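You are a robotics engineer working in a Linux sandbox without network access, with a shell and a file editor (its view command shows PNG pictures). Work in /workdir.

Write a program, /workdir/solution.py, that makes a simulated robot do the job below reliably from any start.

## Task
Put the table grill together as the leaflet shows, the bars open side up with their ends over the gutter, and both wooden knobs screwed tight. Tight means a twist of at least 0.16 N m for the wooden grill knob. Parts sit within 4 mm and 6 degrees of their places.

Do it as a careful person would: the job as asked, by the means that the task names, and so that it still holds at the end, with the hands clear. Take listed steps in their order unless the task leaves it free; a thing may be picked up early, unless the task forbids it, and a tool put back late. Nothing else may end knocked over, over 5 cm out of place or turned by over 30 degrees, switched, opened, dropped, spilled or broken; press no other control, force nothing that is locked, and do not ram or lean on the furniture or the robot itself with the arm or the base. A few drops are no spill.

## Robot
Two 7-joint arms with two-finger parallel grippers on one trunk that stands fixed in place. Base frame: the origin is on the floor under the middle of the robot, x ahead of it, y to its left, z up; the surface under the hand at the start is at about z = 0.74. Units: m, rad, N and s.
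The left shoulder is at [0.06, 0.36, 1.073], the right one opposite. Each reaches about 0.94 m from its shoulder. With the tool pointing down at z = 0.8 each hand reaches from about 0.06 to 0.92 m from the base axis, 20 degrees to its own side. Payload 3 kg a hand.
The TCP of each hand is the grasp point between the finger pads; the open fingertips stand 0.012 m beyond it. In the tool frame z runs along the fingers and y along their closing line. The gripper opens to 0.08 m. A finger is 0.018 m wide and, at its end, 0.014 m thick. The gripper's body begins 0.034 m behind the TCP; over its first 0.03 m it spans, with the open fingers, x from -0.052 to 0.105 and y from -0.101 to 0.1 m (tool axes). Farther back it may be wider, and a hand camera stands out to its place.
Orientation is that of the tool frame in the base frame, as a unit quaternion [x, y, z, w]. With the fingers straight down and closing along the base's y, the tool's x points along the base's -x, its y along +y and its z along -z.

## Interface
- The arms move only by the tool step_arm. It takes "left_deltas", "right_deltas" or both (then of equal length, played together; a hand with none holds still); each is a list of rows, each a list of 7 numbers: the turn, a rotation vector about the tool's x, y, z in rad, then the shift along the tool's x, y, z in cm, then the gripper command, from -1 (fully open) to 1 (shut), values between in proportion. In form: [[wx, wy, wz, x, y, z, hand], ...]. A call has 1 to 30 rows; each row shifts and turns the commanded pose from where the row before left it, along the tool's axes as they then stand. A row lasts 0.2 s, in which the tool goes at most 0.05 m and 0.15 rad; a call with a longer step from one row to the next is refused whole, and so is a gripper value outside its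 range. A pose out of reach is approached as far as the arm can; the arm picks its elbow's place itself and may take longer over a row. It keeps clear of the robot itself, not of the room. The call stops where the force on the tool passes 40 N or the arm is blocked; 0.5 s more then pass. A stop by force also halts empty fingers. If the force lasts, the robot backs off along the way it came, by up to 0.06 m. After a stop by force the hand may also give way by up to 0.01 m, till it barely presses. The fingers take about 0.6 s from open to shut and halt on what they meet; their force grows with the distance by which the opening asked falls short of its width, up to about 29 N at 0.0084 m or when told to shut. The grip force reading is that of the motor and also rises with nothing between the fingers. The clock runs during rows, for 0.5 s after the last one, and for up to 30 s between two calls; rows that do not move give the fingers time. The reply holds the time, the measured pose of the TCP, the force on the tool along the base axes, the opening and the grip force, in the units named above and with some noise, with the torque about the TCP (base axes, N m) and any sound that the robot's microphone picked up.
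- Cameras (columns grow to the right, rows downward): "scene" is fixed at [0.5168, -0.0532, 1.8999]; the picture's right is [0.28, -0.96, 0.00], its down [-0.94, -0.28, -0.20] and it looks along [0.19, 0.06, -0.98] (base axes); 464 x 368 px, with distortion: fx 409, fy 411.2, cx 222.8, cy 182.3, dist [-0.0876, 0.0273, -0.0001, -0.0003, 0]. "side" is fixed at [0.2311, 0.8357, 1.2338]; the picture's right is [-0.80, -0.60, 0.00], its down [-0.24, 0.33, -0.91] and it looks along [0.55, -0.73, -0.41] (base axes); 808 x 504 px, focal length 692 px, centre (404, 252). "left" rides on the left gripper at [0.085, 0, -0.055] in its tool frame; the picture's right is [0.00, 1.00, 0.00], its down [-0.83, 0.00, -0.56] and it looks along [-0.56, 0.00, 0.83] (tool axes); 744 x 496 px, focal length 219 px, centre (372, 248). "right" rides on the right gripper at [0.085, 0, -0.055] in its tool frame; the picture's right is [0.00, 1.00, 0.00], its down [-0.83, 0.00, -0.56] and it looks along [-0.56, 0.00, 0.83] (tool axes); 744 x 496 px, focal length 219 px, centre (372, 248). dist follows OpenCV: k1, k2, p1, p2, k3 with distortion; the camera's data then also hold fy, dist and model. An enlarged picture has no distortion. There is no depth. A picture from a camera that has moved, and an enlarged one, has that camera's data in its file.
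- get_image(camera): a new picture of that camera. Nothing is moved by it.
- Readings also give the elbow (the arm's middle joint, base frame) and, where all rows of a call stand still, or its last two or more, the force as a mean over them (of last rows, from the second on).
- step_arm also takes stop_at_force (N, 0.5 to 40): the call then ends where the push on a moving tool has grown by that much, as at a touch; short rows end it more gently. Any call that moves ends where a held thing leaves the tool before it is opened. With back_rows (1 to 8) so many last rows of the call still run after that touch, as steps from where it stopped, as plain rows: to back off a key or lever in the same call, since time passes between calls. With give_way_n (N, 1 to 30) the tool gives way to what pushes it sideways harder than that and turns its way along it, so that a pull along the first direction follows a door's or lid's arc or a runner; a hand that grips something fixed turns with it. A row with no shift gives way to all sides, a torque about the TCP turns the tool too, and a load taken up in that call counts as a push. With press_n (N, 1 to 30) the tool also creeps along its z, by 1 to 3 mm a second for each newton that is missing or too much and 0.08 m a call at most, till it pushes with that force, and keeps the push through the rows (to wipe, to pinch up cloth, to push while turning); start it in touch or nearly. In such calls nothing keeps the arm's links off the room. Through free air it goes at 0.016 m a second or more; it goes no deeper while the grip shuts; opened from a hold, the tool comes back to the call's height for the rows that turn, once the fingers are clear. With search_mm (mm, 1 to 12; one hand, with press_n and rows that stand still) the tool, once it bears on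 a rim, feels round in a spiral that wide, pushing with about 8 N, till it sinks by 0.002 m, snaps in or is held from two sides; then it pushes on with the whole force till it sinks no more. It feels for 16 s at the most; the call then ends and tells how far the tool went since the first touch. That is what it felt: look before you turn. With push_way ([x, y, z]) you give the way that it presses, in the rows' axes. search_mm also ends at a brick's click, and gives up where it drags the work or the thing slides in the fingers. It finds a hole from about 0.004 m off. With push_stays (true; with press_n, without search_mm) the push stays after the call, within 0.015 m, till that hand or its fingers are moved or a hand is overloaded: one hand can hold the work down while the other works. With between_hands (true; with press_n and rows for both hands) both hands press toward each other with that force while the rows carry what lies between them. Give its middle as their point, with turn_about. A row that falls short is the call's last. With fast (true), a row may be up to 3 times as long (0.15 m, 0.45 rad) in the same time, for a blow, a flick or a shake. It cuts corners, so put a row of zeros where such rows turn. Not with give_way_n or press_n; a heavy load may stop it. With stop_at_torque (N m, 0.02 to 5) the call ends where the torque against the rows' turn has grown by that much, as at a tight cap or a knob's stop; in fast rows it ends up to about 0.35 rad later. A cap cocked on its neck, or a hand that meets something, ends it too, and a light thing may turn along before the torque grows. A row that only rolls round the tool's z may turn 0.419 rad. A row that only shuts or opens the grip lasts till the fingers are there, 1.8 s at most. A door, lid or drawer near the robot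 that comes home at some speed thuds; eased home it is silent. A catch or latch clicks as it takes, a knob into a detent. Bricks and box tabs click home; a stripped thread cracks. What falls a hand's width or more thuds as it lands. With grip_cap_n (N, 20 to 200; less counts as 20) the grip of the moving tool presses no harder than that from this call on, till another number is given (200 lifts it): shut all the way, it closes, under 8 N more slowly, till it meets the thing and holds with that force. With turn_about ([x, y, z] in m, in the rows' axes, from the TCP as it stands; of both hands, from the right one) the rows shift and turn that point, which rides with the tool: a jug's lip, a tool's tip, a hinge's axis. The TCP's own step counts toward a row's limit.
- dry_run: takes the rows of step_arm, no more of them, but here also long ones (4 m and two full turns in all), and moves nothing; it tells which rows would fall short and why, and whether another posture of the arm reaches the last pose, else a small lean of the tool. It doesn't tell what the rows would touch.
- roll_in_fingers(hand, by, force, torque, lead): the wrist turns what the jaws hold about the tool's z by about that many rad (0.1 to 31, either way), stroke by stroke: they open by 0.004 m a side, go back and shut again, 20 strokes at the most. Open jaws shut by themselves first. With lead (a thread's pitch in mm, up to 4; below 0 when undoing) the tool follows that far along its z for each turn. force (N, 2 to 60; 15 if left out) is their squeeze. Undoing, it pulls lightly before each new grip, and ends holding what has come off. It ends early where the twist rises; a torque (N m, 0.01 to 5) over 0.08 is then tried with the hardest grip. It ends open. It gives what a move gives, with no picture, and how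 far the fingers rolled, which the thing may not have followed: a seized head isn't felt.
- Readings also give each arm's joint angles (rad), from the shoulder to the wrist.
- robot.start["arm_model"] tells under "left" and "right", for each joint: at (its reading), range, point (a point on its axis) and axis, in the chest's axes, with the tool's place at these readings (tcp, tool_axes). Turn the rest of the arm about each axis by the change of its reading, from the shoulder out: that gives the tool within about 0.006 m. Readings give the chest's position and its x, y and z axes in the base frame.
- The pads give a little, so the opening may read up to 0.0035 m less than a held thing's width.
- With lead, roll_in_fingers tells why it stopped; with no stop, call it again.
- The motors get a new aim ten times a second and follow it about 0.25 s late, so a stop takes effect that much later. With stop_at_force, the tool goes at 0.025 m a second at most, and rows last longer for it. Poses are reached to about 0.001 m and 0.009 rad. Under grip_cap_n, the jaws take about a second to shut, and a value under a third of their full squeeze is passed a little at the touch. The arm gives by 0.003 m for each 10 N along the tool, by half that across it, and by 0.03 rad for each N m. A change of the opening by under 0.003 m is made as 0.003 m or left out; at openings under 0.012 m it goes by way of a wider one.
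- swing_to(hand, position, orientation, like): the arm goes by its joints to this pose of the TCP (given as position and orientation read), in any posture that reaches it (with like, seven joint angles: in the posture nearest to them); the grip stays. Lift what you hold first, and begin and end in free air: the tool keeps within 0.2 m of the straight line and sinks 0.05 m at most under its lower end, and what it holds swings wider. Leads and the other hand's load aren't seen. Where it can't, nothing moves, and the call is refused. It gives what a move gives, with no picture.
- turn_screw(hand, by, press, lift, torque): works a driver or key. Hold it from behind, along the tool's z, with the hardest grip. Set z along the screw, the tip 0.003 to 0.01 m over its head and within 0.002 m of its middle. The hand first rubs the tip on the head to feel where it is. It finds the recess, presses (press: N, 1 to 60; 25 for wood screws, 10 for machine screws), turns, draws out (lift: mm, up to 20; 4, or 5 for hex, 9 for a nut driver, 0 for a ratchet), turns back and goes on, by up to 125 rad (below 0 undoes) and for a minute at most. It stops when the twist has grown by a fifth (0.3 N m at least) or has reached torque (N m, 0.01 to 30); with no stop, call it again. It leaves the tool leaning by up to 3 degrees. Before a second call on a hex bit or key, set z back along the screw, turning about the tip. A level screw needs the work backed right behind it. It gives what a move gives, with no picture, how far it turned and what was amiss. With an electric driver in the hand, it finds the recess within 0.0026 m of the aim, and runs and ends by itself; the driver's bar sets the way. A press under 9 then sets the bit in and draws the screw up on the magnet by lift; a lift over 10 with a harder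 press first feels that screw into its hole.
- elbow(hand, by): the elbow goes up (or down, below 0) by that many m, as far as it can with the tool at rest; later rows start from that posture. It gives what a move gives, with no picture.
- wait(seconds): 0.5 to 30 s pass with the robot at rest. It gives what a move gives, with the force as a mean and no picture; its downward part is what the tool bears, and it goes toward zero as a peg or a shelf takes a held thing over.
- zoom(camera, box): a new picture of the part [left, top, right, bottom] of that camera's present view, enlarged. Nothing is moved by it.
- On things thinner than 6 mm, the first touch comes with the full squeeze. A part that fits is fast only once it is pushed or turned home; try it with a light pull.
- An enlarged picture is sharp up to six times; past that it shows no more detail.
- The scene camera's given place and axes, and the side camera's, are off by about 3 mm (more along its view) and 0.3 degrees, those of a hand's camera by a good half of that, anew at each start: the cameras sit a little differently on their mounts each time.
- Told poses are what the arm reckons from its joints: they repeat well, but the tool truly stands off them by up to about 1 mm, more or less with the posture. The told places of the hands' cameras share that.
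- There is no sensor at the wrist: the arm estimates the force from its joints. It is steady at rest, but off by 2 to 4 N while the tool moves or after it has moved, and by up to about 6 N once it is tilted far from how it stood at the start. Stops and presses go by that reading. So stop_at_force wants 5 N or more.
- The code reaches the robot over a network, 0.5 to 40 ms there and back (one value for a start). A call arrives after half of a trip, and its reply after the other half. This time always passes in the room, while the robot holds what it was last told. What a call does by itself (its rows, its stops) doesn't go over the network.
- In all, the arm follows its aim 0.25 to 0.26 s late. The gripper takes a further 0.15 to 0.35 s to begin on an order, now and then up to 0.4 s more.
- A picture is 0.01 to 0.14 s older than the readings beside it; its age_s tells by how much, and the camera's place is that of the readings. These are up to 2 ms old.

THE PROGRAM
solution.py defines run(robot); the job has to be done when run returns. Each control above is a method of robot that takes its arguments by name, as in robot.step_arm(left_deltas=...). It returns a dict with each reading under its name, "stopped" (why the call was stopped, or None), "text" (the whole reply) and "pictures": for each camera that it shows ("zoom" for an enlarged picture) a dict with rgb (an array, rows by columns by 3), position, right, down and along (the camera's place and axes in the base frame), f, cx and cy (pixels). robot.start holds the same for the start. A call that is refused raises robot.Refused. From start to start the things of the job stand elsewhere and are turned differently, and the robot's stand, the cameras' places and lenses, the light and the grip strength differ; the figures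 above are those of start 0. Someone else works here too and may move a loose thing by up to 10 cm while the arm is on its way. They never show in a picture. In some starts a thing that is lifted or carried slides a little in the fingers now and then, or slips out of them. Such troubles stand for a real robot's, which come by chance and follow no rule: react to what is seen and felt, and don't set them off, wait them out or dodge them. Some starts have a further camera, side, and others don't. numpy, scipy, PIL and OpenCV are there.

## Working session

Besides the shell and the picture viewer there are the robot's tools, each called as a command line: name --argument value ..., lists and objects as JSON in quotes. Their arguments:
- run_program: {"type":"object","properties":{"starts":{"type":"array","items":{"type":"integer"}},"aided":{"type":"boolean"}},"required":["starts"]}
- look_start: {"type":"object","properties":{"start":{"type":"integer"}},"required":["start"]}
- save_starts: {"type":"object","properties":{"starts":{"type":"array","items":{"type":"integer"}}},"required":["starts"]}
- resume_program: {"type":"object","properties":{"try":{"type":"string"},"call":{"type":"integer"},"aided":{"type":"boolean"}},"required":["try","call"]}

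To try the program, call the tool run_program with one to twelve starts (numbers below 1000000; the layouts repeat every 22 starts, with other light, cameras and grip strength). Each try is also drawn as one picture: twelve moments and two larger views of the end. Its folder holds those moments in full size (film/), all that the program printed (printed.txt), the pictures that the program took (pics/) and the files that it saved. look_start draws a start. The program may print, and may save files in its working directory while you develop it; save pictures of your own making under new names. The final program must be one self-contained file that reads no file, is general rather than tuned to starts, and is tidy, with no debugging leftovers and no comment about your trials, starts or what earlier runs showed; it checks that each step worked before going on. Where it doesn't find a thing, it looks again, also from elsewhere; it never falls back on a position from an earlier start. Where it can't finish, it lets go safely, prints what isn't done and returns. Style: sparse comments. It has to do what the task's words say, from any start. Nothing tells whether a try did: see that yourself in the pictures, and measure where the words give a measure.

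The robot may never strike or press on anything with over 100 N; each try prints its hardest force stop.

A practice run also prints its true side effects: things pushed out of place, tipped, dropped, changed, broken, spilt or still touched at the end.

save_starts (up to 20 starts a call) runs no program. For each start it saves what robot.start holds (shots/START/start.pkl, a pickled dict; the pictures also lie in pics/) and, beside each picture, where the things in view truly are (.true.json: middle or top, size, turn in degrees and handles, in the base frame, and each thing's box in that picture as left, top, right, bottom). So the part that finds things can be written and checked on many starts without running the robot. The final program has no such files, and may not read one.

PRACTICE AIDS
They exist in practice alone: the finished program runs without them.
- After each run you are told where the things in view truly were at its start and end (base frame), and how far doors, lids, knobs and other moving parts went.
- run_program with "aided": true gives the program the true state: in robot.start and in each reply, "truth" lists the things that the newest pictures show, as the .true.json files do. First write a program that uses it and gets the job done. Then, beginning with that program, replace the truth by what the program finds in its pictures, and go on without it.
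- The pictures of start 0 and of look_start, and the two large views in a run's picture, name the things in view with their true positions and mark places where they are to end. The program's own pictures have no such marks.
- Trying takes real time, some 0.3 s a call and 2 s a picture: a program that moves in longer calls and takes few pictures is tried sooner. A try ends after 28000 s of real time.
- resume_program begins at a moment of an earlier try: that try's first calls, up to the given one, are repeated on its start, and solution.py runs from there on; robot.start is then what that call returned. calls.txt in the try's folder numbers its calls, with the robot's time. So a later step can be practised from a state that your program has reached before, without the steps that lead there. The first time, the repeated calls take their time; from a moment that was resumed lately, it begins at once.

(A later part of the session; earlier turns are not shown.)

```bash
cd /workdir/runs && grep -n "" 014_start0/log.txt | sed -n '8,200p' | cut -d: -f2- | grep -v "  body" | cut -c1-190 | tail -42; echo ----; grep -v "  body" 014_start13/log.txt | cut -c1-190 | tail -n +40 | head -80
```

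```text
[73 104s]   lowered 0.14 [0.2 0.8 6.1] [-0.7 -0.9 -0.6]
[74 106s]   lowered -0.08 [-0.4  0.  -0.1] [-0.6 -1.6  0.7]
[78 108s]   left brick [632.5 133.2 772.5] yaw -0.1 pitch 0.3 roll -0.4 m 0.66 err[1.5 0.2 0.5] 0 miss (1.81 0.36) [-0.5 -1.6 -0.8]
[78 108s] == fill brick [31.5  0.  32.5]
[78 108s] plan 12.63 passes 0 right [ 679.4 -413.2  761.9] [-0.  0. 14.] [ 0.  0. -1.]
[80 114s]   seen brick [ 679.6 -412.4  762.6] yaw -0.3 pitch 0.9 roll -0.2 m 0.63 err[ 1.6 -0.4 -0.4] 1
[82 116s]   seen brick [ 679.7 -412.4  762.8] yaw -0.3 pitch 0.8 roll -0.2 m 0.63 err[ 1.7 -0.4 -0.2] 1
[84 119s]   down -0.33 [-0.   0.2 -0.3] [-0.9 -1.1  1.3] 79.70
[85 121s]   shut 44.80 28.90 [-1.  -2.   0.3]
[90 128s]   held brick [632.6   9.2 811.2] yaw -0.1 pitch -0.0 roll -5.8 m 0.40 err[1.6 0.2 0.2] 0 slid [ 0.3 -0.3 -1.   0.9  0.   0. ] [0.4 0.3 0.3]
[92 133s]   lowered 0.08 [0.3 1.  6.1] [ 0.6 -1.7 -2.1]
[93 135s]   lowered 0.25 [-0.1 -0.2  0.3] [-0.2 -1.  -2.1]
[97 138s]   left brick [632.2   9.7 772.7] yaw -0.0 pitch 0.3 roll -1.0 m 0.67 err[ 1.2 -0.3  0.7] 0 miss (1.26 0.93) [-0.6  0.7 -0.9]
[97 138s] == fill brick [-31.5   0.   32.5]
[97 138s] plan 12.58 passes 0 right [ 826.8 -414.   764.3] [-0.   0.   9.5] [ 0.  0. -1.]
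[99 143s]   seen brick [ 823.2 -413.3  763. ] yaw -0.2 pitch 1.1 roll -0.7 m 0.61 err[ 1.2 -0.3  0. ] 1
[101 144s]   seen brick [ 823.2 -413.2  763.1] yaw -0.2 pitch 0.9 roll -0.5 m 0.61 err[ 1.2 -0.2  0.1] 1
[103 148s]   down -0.01 [-0.3  0.5  0. ] [ 0.1 -3.1  2.6] 79.70
[104 149s]   shut 44.80 28.80 [ 0.7 -3.2  2.6]
[109 157s]   held brick [625.9  73.1 808.6] yaw -0.4 pitch -1.0 roll 2.0 m 0.10 err[-7.1  0.1  1.6] 1 slid [ 9.2 -0.3 -1.6 -2.2  1.   0.2] [0.4 0.3 0.3]
[109 157s] !!!!!!!! TROUBLE the brick is not in the fingers as it should be
[127 176s] survey body [632.5  40.1 740.2] yaw -90.2 pitch 0.0 roll 0.0 m 0.35 err[1.  0.1 0.2] 0 (4 2 1 6 2)
[127 176s]
[127 176s] == fill brick [-31.5   0.   32.5]
[131 213s] !!!!!!!! TROUBLE a hand did not get to its place
[150 231s] survey body [632.4  40.1 740.3] yaw -90.1 pitch 0.0 roll 0.0 m 0.35 err[0.9 0.1 0.3] 0 (4 1 1 6 2)
[150 231s]
[150 231s] == fill brick [-31.5   0.   32.5]
[154 270s] !!!!!!!! TROUBLE a hand did not get to its place
[173 287s] survey body [632.6  40.3 740.3] yaw -90.1 pitch 0.0 roll 0.0 m 0.35 err[1.1 0.3 0.3] 0 (4 1 1 6 2)
[173 287s] gutter [ 755.  -293.5  761.4] yaw -0.2 pitch 0.5 roll -177.0 m 0.33 err[ 4.   0.5 -0.6] 1

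[173 287s] == fill brick [-31.5   0.   32.5]
[177 326s] !!!!!!!! TROUBLE a hand did not get to its place
[196 344s] survey body [632.5  40.2 740.2] yaw -90.1 pitch 0.0 roll 0.0 m 0.36 err[1.  0.2 0.2] 0 (4 1 1 6 2)
[196 344s]
[196 344s] == fill brick [-31.5   0.   32.5]
[200 379s] !!!!!!!! TROUBLE a hand did not get to its place
[219 396s] survey body [632.5  40.2 740.2] yaw -90.1 pitch 0.0 roll 0.0 m 0.36 err[1.  0.2 0.2] 0 (4 2 1 6 2)
[219 396s]
[219 396s] == fill brick [-31.5   0.   32.5]
[223 435s] !!!!!!!! TROUBLE a hand did not get to its place
----
[98 141s]   left brick [680.5 -61.9 772. ] yaw 0.0 pitch 0.2 roll -1.0 m 0.65 err[ 0.5  0.1 -0. ] 0 miss (1.22 1.05) [-0.5  0.8 -0.8]
[98 141s] == fill brick [-31.5   0.   32.5]
[98 141s] plan 14.41 passes 0 right [ 875.3 -508.5  763.7] [-2.5  0.  10.2] [ 0.2  0.  -1. ]
[100 146s]   seen brick [ 872.8 -508.5  761.5] yaw -0.0 pitch 0.9 roll -0.4 m 0.61 err[ 0.8 -0.5 -1.5] 1
[102 148s]   seen brick [ 872.8 -508.3  762.1] yaw -0.0 pitch 0.6 roll -0.3 m 0.56 err[ 0.8 -0.3 -0.9] 1
[106 153s]   down 0.79 [-0.3  0.2  0.8] [-1.7  0.9  1.7] 79.70
[107 155s]   shut 44.90 45.40 [-1.8  1.   1.3]
[113 164s]   held brick [681.1   0.4 808.9] yaw -0.5 pitch -0.4 roll -0.5 m 0.43 err[ 0.1  0.4 -1.1] 1 slid [ 0.4 -0.3 -0.9  0.5  0.3 -0. ] [0.4 0.3 0.3]
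[117 170s]   lowered 0.04 [0.4 0.7 6. ] [-1.   0.1 -0.9]
[118 172s]   lowered -0.29 [ 0.5 -0.6 -0.3] [-1.1 -1.1 -1. ]
[122 174s]   left brick [680.6   0.2 772.1] yaw -0.0 pitch 0.2 roll -0.7 m 0.66 err[-0.4 -0.8  0.1] 0 miss (0.76 0.82) [-0.3  0.3 -0.6]
[122 174s] == fill bearer [ 0. 72. 77.]
[122 174s] plan 1.75 passes 0 right [ 800.3 -342.6  766.5] [-0.   0.  14.5] [ 0.  0. -1.]
[124 179s]   seen bearer [ 800.  -342.2  766.4] yaw -0.0 pitch 0.2 roll -0.6 m 0.66 err[-0.  -0.2  0.4] 0
[126 180s]   seen bearer [ 799.4 -342.2  767.2] yaw -0.0 pitch -0.3 roll -0.6 m 0.63 err[-0.6 -0.2  1.2] 0
[130 186s]   down 1.16 [-0.1 -0.6  1.2] [-1.   0.8  0.5] 17.80
[131 187s]   shut 3.80 45.10 [-1.6  1.5  0.1]
[136 193s]   held bearer [753.3 -31.8 850.9] yaw 90.0 pitch 0.2 roll -1.0 m 0.57 err[ 0.3 -0.8  0.9] 0 slid [-0.1 -0.4  0.9  1.  -0.2  0. ] [0.3 0.4 0.3]
[139 199s]   lowered -1.17 [-0.   0.5  4.8] [-2.  -0.3 -2.2]
[140 200s]   lowered 0.45 [0.1 0.2 0.4] [-1.5  0.1  0.4]
[144 204s]   left bearer [752.6 -31.7 817. ] yaw -90.3 pitch 0.1 roll 0.1 m 0.64 err[-0.4 -0.7  0. ] 0 miss (0.77 0.18) [-0.2 -0.7  0.3]
[144 204s] == fill bearer [  0. -72.  71.]
[144 204s] plan 2.01 passes 0 right [ 799.7 -305.   766.8] [-0.   0.  14.5] [ 0.  0. -1.]
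[146 209s]   seen bearer [ 799.8 -304.8  766.9] yaw 0.0 pitch 0.3 roll 0.7 m 0.59 err[-0.2  0.2  0.9] 0
[148 211s]   seen bearer [ 799.2 -304.9  767.6] yaw -0.0 pitch -0.3 roll 0.4 m 0.63 err[-0.8  0.1  1.6] 0
[151 215s]   down 0.37 [0.4 0.  0.4] [-1.3 -1.1  0.7] 17.80
[152 216s]   shut 3.80 44.40 [-0.8 -0.7  2.7]
[157 223s]   held bearer [608.3 -31.3 844.2] yaw 89.7 pitch 0.2 roll 0.9 m 0.58 err[-0.7 -0.3  0.2] 0 slid [-0.2  0.2  1.  -0.7 -0.2  0. ] [0.3 0.4 0.3]
[159 227s]   lowered 0.84 [0.3 0.1 6.8] [ 0.   0.4 -0.7]
[160 229s]   lowered 0.14 [-0.1  0.5  0.1] [-1.1  0.3  0.4]
[164 232s]   left bearer [609.2 -31.  811.4] yaw -90.1 pitch 0.1 roll -0.2 m 0.69 err[ 0.2 -1.   0.4] 0 miss (0.35 0.24) [-0.3  0.2 -0.1]
[164 232s] == fill gutter [   0.  -103.5   57. ]
[164 232s] plan 1.95 passes 0 right [ 799.7 -389.8  761.8] [-0.  13.9 10. ] [ 0.  0. -1.]
[166 238s]   seen gutter [ 800.4 -390.   762.1] yaw 0.1 pitch -1.4 roll 1.2 m 0.50 err[0.4 0.  0.1] 1
[168 239s]   seen gutter [ 802.  -389.7  762.2] yaw -0.0 pitch -0.8 roll 2.5 m 0.41 err[2.  0.3 0.2] 1
[172 244s]   down 0.47 [-0.4 -0.1  0.5] [-0.3  0.7  1.4] 11.80
[173 246s]   shut 2.40 44.90 [-1.1  0.2  2.6]
[178 253s]   held gutter [578.1 -33.  829.7] yaw 89.8 pitch 0.6 roll -0.2 m 0.45 err[ 1.1 -1.  -0.3] 1 slid [ 2.3 -0.1  0.5  0.2 -0.7 -0. ] [0.3 0.4 0.3]
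[180 258s]   lowered 0.58 [-0.1 -0.4  6.6] [-0.9  0.8  0.1]
[181 259s]   lowered 0.05 [0.3 0.4 0.1] [-1.8 -0.1 -0.2]
[185 262s]   left gutter [578.6 -31.7 796.1] yaw -90.7 pitch -0.1 roll 0.1 m 0.46 err[ 0.6 -1.7 -0.9] 0 miss (1.02 0.47) [ 0.5  0.8 -0.4]
[185 262s] == fill bar [105.   -6.4  87.4]
[185 262s] plan 2.86 passes 0 left [845.7 190.  765.7] [ 2.5 11.2 14.3] [-0.2  0.  -1. ]
[188 274s]   seen bar [845.4 189.8 765.3] yaw 179.9 pitch 0.4 roll 0.0 m 0.54 err[ 0.4 -0.2 -0.7] 0
[190 275s]   seen bar [845.2 189.9 765.2] yaw 180.0 pitch 0.3 roll 0.0 m 0.50 err[ 0.2 -0.1 -0.8] 0
[193 280s]   down 0.40 [0.5 0.2 0.4] [-0.2 -0.8  1.5] 7.90
[194 281s]   shut 2.60 45.00 [-1.1  0.   2.4]
[198 287s] !!!!!!!! TROUBLE a hand did not get to its place
[217 304s] survey body [680.9 -30.7 740.1] yaw -90.3 pitch 0.0 roll 0.0 m 0.31 err[-0.6  0.3  0.1] 0 (4 2 1 5 1)
[217 304s]
[217 304s] == fill bar [105.   -6.4  87.4]
[218 330s]    ! step_arm stopped in row 10 (left hand): the force on the tool passed its limit at 40 N (the readings are from after the stop) (hand on the other arm) | stops so far: 1, the h
[218 330s] !!!!!!!! TROUBLE stopped in row 10 (left hand): the force on the tool passed its limit at 40 N (the readings are from after the stop) (hand on the other arm); the commanded pose i
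[219 331s]    ! step_arm  | stops so far: 1, the hardest at 40 N
[220 332s]    ! step_arm  | stops so far: 1, the hardest at 40 N
[221 338s]    ! step_arm  | stops so far: 1, the hardest at 40 N
[231 342s]    ! step_arm stopped in row 13 (left hand): the held thing left the tool | heard: thud / stops so far: 1, the hardest at 40 N
[231 342s] !!!!!!!! TROUBLE stopped in row 13 (left hand): the held thing left the tool; the commanded pose is now the measured one
[232 342s]    ! step_arm  | stops so far: 1, the hardest at 40 N
[233 343s]    ! step_arm  | stops so far: 1, the hardest at 40 N
[234 345s]    ! step_arm  | stops so far: 1, the hardest at 40 N
[235 349s]    ! step_arm  | stops so far: 1, the hardest at 40 N
[245 354s]    ! step_arm  | stops so far: 1, the hardest at 40 N
[248 357s]    ! step_arm  | stops so far: 1, the hardest at 40 N
[250 357s] survey body [680.9 -30.8 740.1] yaw 89.8 pitch 0.0 roll 0.0 m 0.30 err[-0.6  0.2  0.1] 180 (4 2 1 6 2)
[250 357s]
[250 357s] == fill bar [-105.    -6.4   87.4]
[250 357s] plan 2.89 passes 0 left [844.8 228.1 766.5] [ 2.5 11.2 14.3] [-0.2  0.  -1. ]
[251 373s]    ! step_arm  | stops so far: 1, the hardest at 40 N
[252 376s]    ! step_arm  | stops so far: 1, the hardest at 40 N
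[253 376s]   seen bar [845.2 227.4 765.9] yaw 179.9 pitch 0.8 roll -0.4 m 0.52 err[ 0.2 -0.6 -0.1] 1
[254 377s]    ! step_arm  | stops so far: 1, the hardest at 40 N
[255 377s]   seen bar [845.2 227.5 765.8] yaw 180.0 pitch 0.4 roll -0.5 m 0.53 err[ 0.2 -0.5 -0.2] 0
[256 379s]    ! step_arm  | stops so far: 1, the hardest at 40 N
[257 380s]    ! step_arm  | stops so far: 1, the hardest at 40 N
[258 380s]    ! step_arm  | stops so far: 1, the hardest at 40 N
[259 383s]    ! step_arm  | stops so far: 1, the hardest at 40 N
[259 383s]   down -0.24 [ 0.  -0.  -0.2] [-1.  -1.3  1.9] 7.90
[260 384s]    ! step_arm  | stops so far: 1, the hardest at 40 N
[260 384s]   shut 2.60 45.00 [-0.8  0.5  3.3]
```

```bash
cd /workdir/runs && sed -n '194,200p' 014_start13/calls.txt | cut -c1-300; grep -B3 -A4 TROUBLE 014_start6/log.txt | head -24 | cut -c1-200;  grep -B3 -A4 TROUBLE 014_start15/log.txt | head -20 | cut -c1-200; ls 014_start13/film
```

```text
194 280.9 s step_arm
195 282.4 s step_arm
196 285.4 s step_arm
197 286.1 s step_arm
198 286.8 s step_arm
199 287.6 s step_arm
200 288.5 s step_arm
[98 138s] plan 11.99 passes 0 right [ 825.6 -359.3  764.2] [-0.   0.   9.5] [ 0.  0. -1.]
[100 142s]   seen brick [ 823.2 -358.3  761.8] yaw -0.1 pitch 0.8 roll -0.4 m 0.66 err[ 1.2 -0.3 -1.2] 1
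[102 144s]   seen brick [ 823.1 -358.   761.7] yaw -0.1 pitch 0.7 roll -0.7 m 0.03 err[-16.9 -57.   -1.3] 1
[102 144s] !!!!!!!! TROUBLE the brick is not where it was
[120 159s] survey body [622.3  69.  740.2] yaw -90.1 pitch 0.0 roll 0.0 m 0.39 err[ 0.8 -0.   0.2] 0 (4 2 1 6 2)
[120 159s]
[120 159s] == fill brick [-31.5   0.   32.5]
[120 159s] !!!!!!!! TROUBLE no brick can be taken
[138 184s] survey body [622.4  69.  740.3] yaw -90.1 pitch 0.0 roll 0.0 m 0.39 err[0.9 0.  0.3] 0 (4 2 1 6 2)
[138 184s]
[138 184s] == fill brick [-31.5   0.   32.5]
[138 184s] !!!!!!!! TROUBLE no brick can be taken
[156 209s] survey body [622.3  68.8 740.1] yaw -90.1 pitch 0.0 roll 0.0 m 0.39 err[ 0.8 -0.2  0.1] 0 (4 2 1 6 2)
[156 209s]
[156 209s] == fill brick [-31.5   0.   32.5]
[156 209s] !!!!!!!! TROUBLE no brick can be taken
[174 234s] survey body [622.3  68.9 740.3] yaw -90.1 pitch 0.0 roll 0.0 m 0.39 err[ 0.8 -0.1  0.3] 0 (4 2 1 6 2)
[174 234s]
[174 234s] == fill brick [-31.5   0.   32.5]
[174 234s] !!!!!!!! TROUBLE no brick can be taken
[192 260s] survey body [622.3  69.  740.2] yaw -90.1 pitch 0.0 roll 0.0 m 0.39 err[ 0.8 -0.   0.2] 0 (4 2 1 6 2)
[192 260s]
[192 260s] == fill brick [-31.5   0.   32.5]
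[192 260s] !!!!!!!! TROUBLE no brick can be taken
[82 113s] plan 12.72 passes 0 right [ 679.2 -409.5  761. ] [-0.  0. 14.] [ 0.  0. -1.]
[84 119s]   seen brick [ 679.  -408.8  761.4] yaw -0.0 pitch 0.8 roll -0.3 m 0.63 err[ 1.  -0.8 -1.6] 1
[86 120s]   seen brick [ 679.3 -408.5  761.5] yaw 0.0 pitch 0.7 roll 0.4 m 0.07 err[-12.7 -66.5  -1.5] 7
[86 120s] !!!!!!!! TROUBLE the brick is not where it was
[106 135s] survey body [642.1  59.6 740.3] yaw -89.8 pitch 0.0 roll 0.0 m 0.43 err[0.6 0.6 0.3] 0 (4 2 1 6 2)
[106 135s]
[106 135s] == fill brick [31.5  0.  32.5]
[106 135s] plan 12.81 passes 0 right [ 822.9 -409.1  762.8] [-0.  0. 14.] [ 0.  0. -1.]
--
[124 178s]   lowered -0.10 [ 0.6 -0.1 -0.1] [-0.4 -0.1 -1. ]
[128 181s]   left brick [643.3  27.5 772. ] yaw 0.1 pitch 0.2 roll -0.9 m 0.67 err[ 1.3 -0.5  0. ] 0 miss (1.29 0.79) [ 0.9  0.2 -0.9]
[128 181s] == fill brick [-31.5   0.   32.5]
[128 181s] !!!!!!!! TROUBLE no brick can be taken
[148 197s] survey body [642.1  59.6 740.5] yaw -89.8 pitch 0.0 roll 0.0 m 0.39 err[0.6 0.6 0.5] 0 (4 2 1 6 2)
[148 197s]
[148 197s] == fill brick [-31.5   0.   32.5]
[148 197s] !!!!!!!! TROUBLE no brick can be taken
[168 223s] survey body [642.2  59.4 740.6] yaw -89.8 pitch 0.0 roll 0.0 m 0.39 err[0.7 0.4 0.6] 0 (4 2 1 6 2)
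[168 223s]
[168 223s] == fill brick [-31.5   0.   32.5]
00_0s.png
01_37s.png
02_58s.png
03_84s.png
04_106s.png
05_138s.png
06_164s.png
07_204s.png
08_240s.png
09_301s.png
10_373s.png
11_488s.png
```

View /workdir/runs/014_start0/d109_over.jpg

```text
The path /workdir/runs/014_start0/d109_over.jpg does not exist. Please provide a valid path.
```

```bash
cd /workdir/runs && ls 014_start0/pics | grep -E "^(10[5-9]|11[0-2])" ; cat ../dev/mont.py; cd 014_start0/pics; python3 -c "
import cv2,numpy as np,glob
fs=sorted(glob.glob('10[7-9]*.png'))
ims=[cv2.imread(f) for f in fs]; ims=[cv2.resize(i,None,fx=400/i.shape[0],fy=400/i.shape[0]) for i in ims]
cv2.imwrite('/workdir/dev/m.jpg',np.hstack(ims))"
```

```text
105_zoom.json
105_zoom.png
106_zoom.json
106_zoom.png
107_zoom.json
107_zoom.png
import sys,cv2,numpy as np
def mont(files,out,cols,w,h,labels=None):
    ims=[]
    for i,f in enumerate(files):
        im=cv2.imread(f) if isinstance(f,str) else f
        if im is None: im=np.zeros((h,w,3),np.uint8)
        s=min(w/im.shape[1],h/im.shape[0])
        im=cv2.resize(im,None,fx=s,fy=s,interpolation=cv2.INTER_AREA if s<1 else cv2.INTER_CUBIC)
        c=np.zeros((h,w,3),np.uint8); c[:min(h,im.shape[0]),:min(w,im.shape[1])]=im[:h,:w]
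        if labels: cv2.putText(c,str(labels[i]),(5,20),0,0.6,(0,255,255),2)
        ims.append(c)
    while len(ims)%cols: ims.append(np.zeros((h,w,3),np.uint8))
    cv2.imwrite(out,np.vstack([np.hstack(ims[i:i+cols]) for i in range(0,len(ims),cols)]))
if __name__=='__main__':
    mont(sys.argv[5:],sys.argv[1],int(sys.argv[2]),int(sys.argv[3]),int(sys.argv[4]),[f.split('/')[-1] for f in sys.argv[5:]])
```

View /workdir/dev/m.jpg

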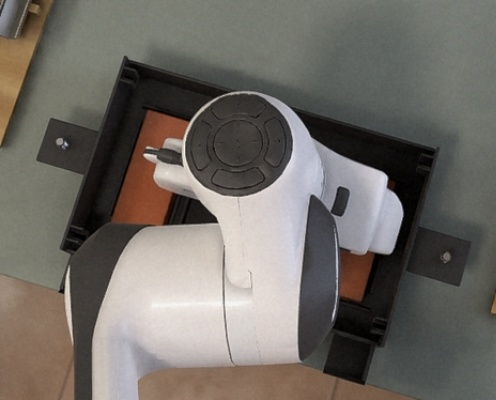

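View /workdir/runs/014_start13/film.png

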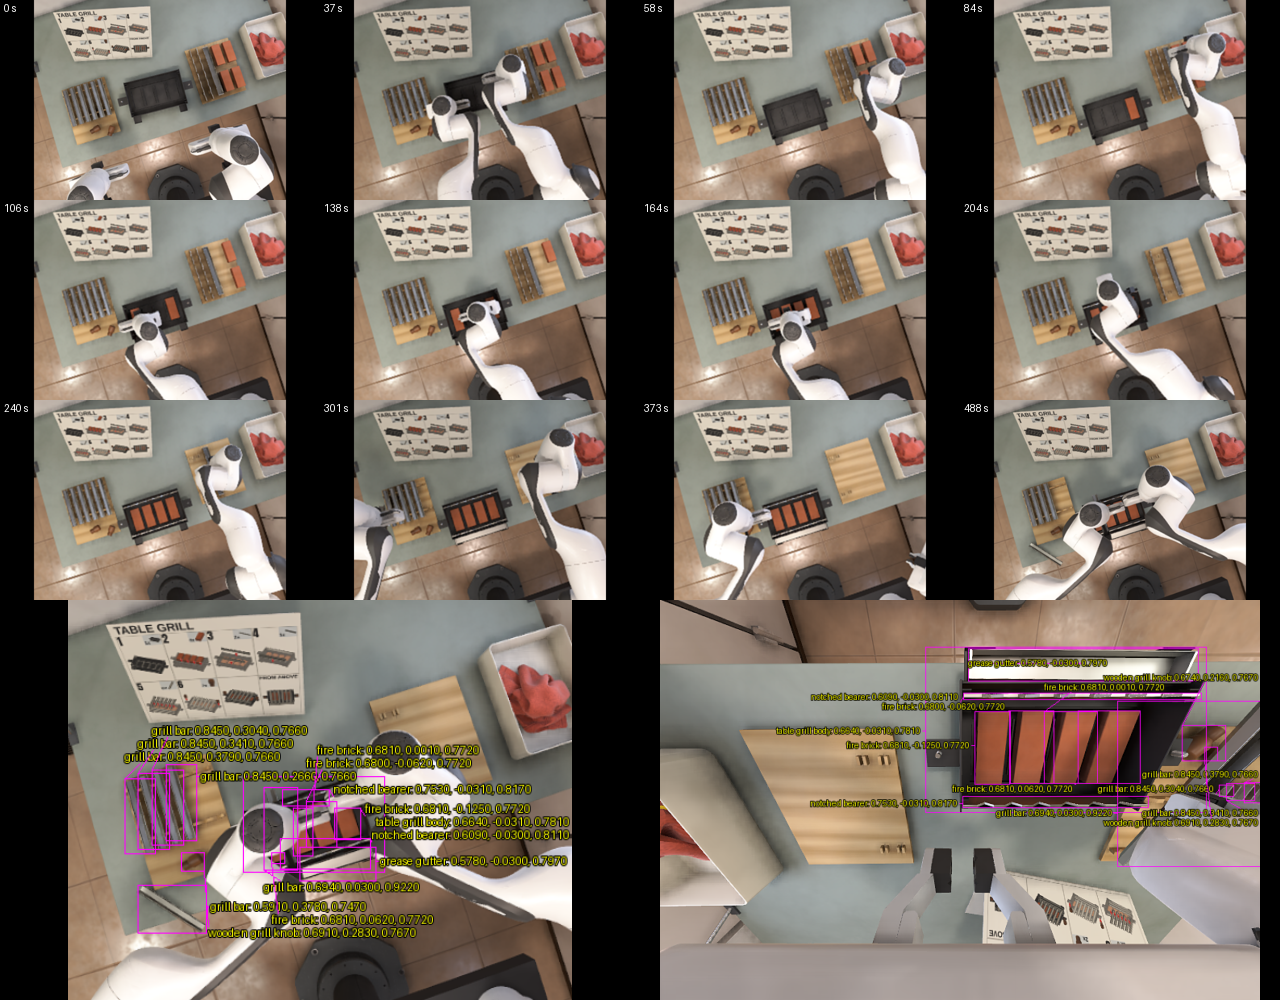

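```bash
cd /workdir/runs/014_start0/pics; python3 /workdir/dev/mont.py /workdir/dev/m.jpg 2 744 496 105_zoom.png 106_zoom.png 086_zoom.png 087_zoom.png; ls | sed -n '40,62p' | tr '\n' ' '; grep -A12 "103 148s" ../log.txt | cut -c1-200 | head -5
```

```text
023_zoom.png 024_zoom.json 024_zoom.png 025_zoom.json 025_zoom.png 035_zoom.json 035_zoom.png 036_zoom.json 036_zoom.png 037_zoom.json 037_zoom.png 041_zoom.json 041_zoom.png 043_zoom.json 043_zoom.png 051_zoom.json 051_zoom.png 052_zoom.json 052_zoom.png 053_zoom.json 053_zoom.png 063_zoom.json 063_zoom.png [103 148s]   down -0.01 [-0.3  0.5  0. ] [ 0.1 -3.1  2.6] 79.70
[104 149s]   shut 44.80 28.80 [ 0.7 -3.2  2.6]
[109 157s]    body [632.7  40.3 741.2] yaw -90.1 pitch 0.1 roll 0.1 m 0.41 err[1.2 0.3 1.2] 0
[109 157s]   held brick [625.9  73.1 808.6] yaw -0.4 pitch -1.0 roll 2.0 m 0.10 err[-7.1  0.1  1.6] 1 slid [ 9.2 -0.3 -1.6 -2.2  1.   0.2] [0.4 0.3 0.3]
[109 157s] !!!!!!!! TROUBLE the brick is not in the fingers as it should be[ WARN:0@0.048] global loadsave.cpp:275 findDecoder imread_('086_zoom.png'): can't open/read file: check file path/integrity
[ WARN:0@0.049] global loadsave.cpp:275 findDecoder imread_('087_zoom.png'): can't open/read file: check file path/integrity
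```

View /workdir/dev/m.jpg

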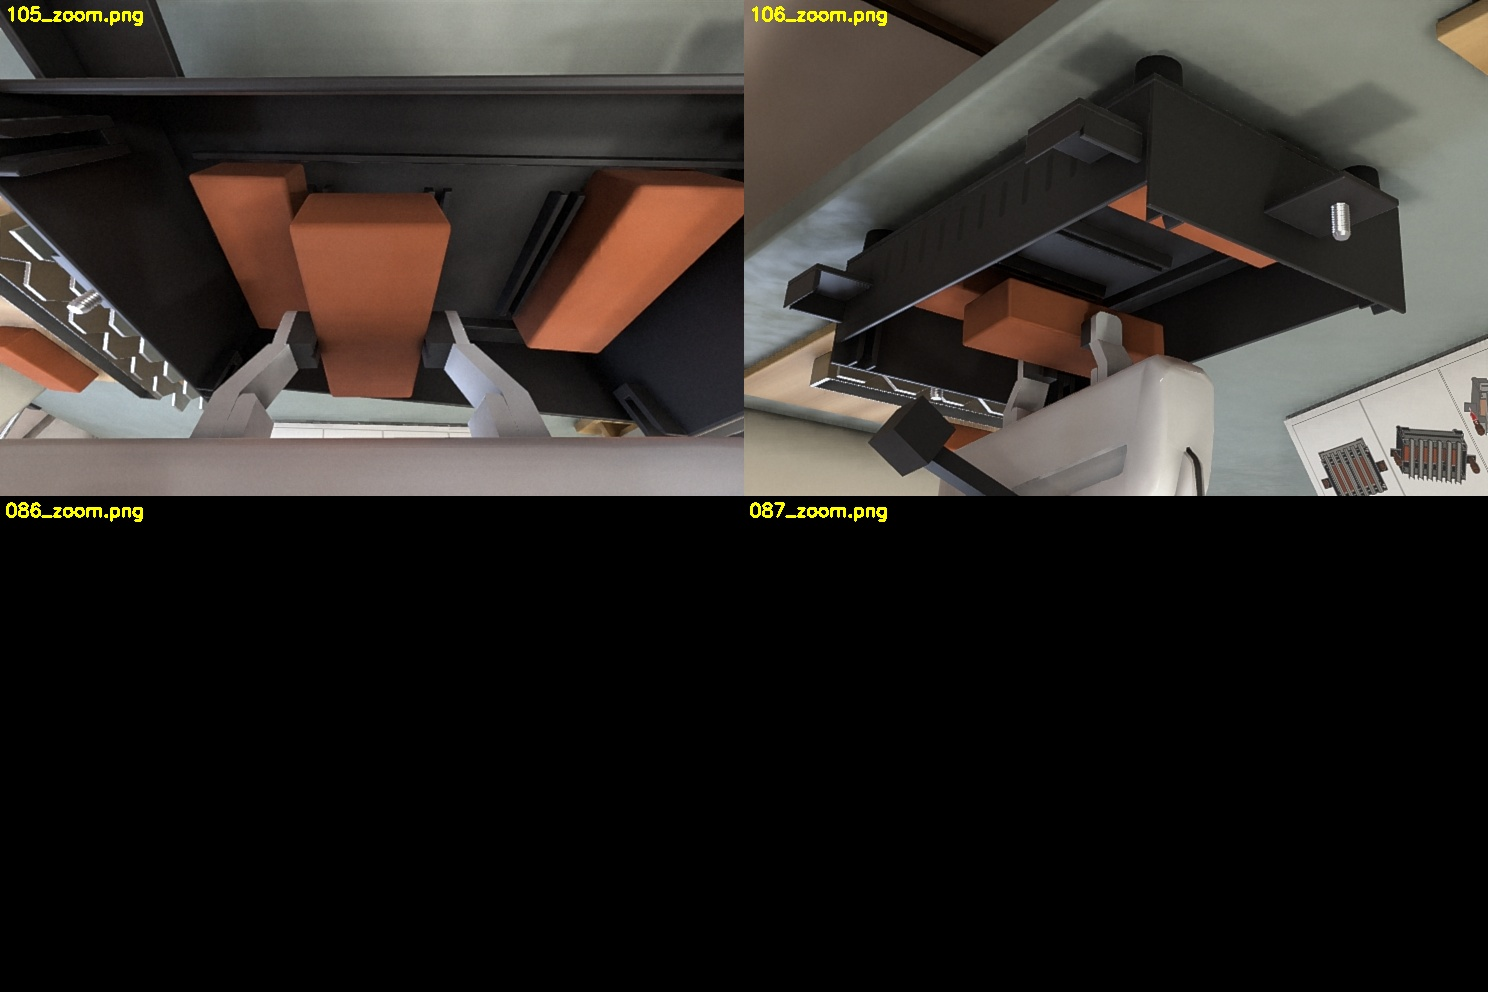

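```bash
cd /workdir/runs/014_start0/pics; sed -n '104,112p' ../calls.txt; ls *.png | tr '\n' ' ' | sed 's/_zoom.png//g'; python3 /workdir/dev/mont.py /workdir/dev/m.jpg 2 744 496 $(ls *.png | awk '$0>"120"' | head -6)
```

```text
104 149.3 s step_arm
105 150.8 s step_arm
106 157.3 s step_arm
107 157.4 s zoom
108 157.4 s zoom
109 157.5 s zoom
110 158.8 s step_arm
111 160.5 s step_arm
112 167.0 s step_arm
000_left.png 000_right.png 000_scene.png 000_side.png 002 003 004 005 006 007 008 009 010 011 013 015 016 019 020 023 024 025 035 036 037 041 043 051 052 053 063 064 067 069 080 081 082 091 092 095 097 105 106 107 114 115 117 120 127 128 129 134 135 136 137 138 139 140 141 142 144 145 147 148 159 160 161 162 163 164 165 166 167 169 170 172 173 183 184 185 186 187 188 189 190 191 194 195 197 198 208 209 210 211 212 213 214 215 216 219 220 222 223 233 234 235 236 237 238 239 240 241 243 244 247 248 
```

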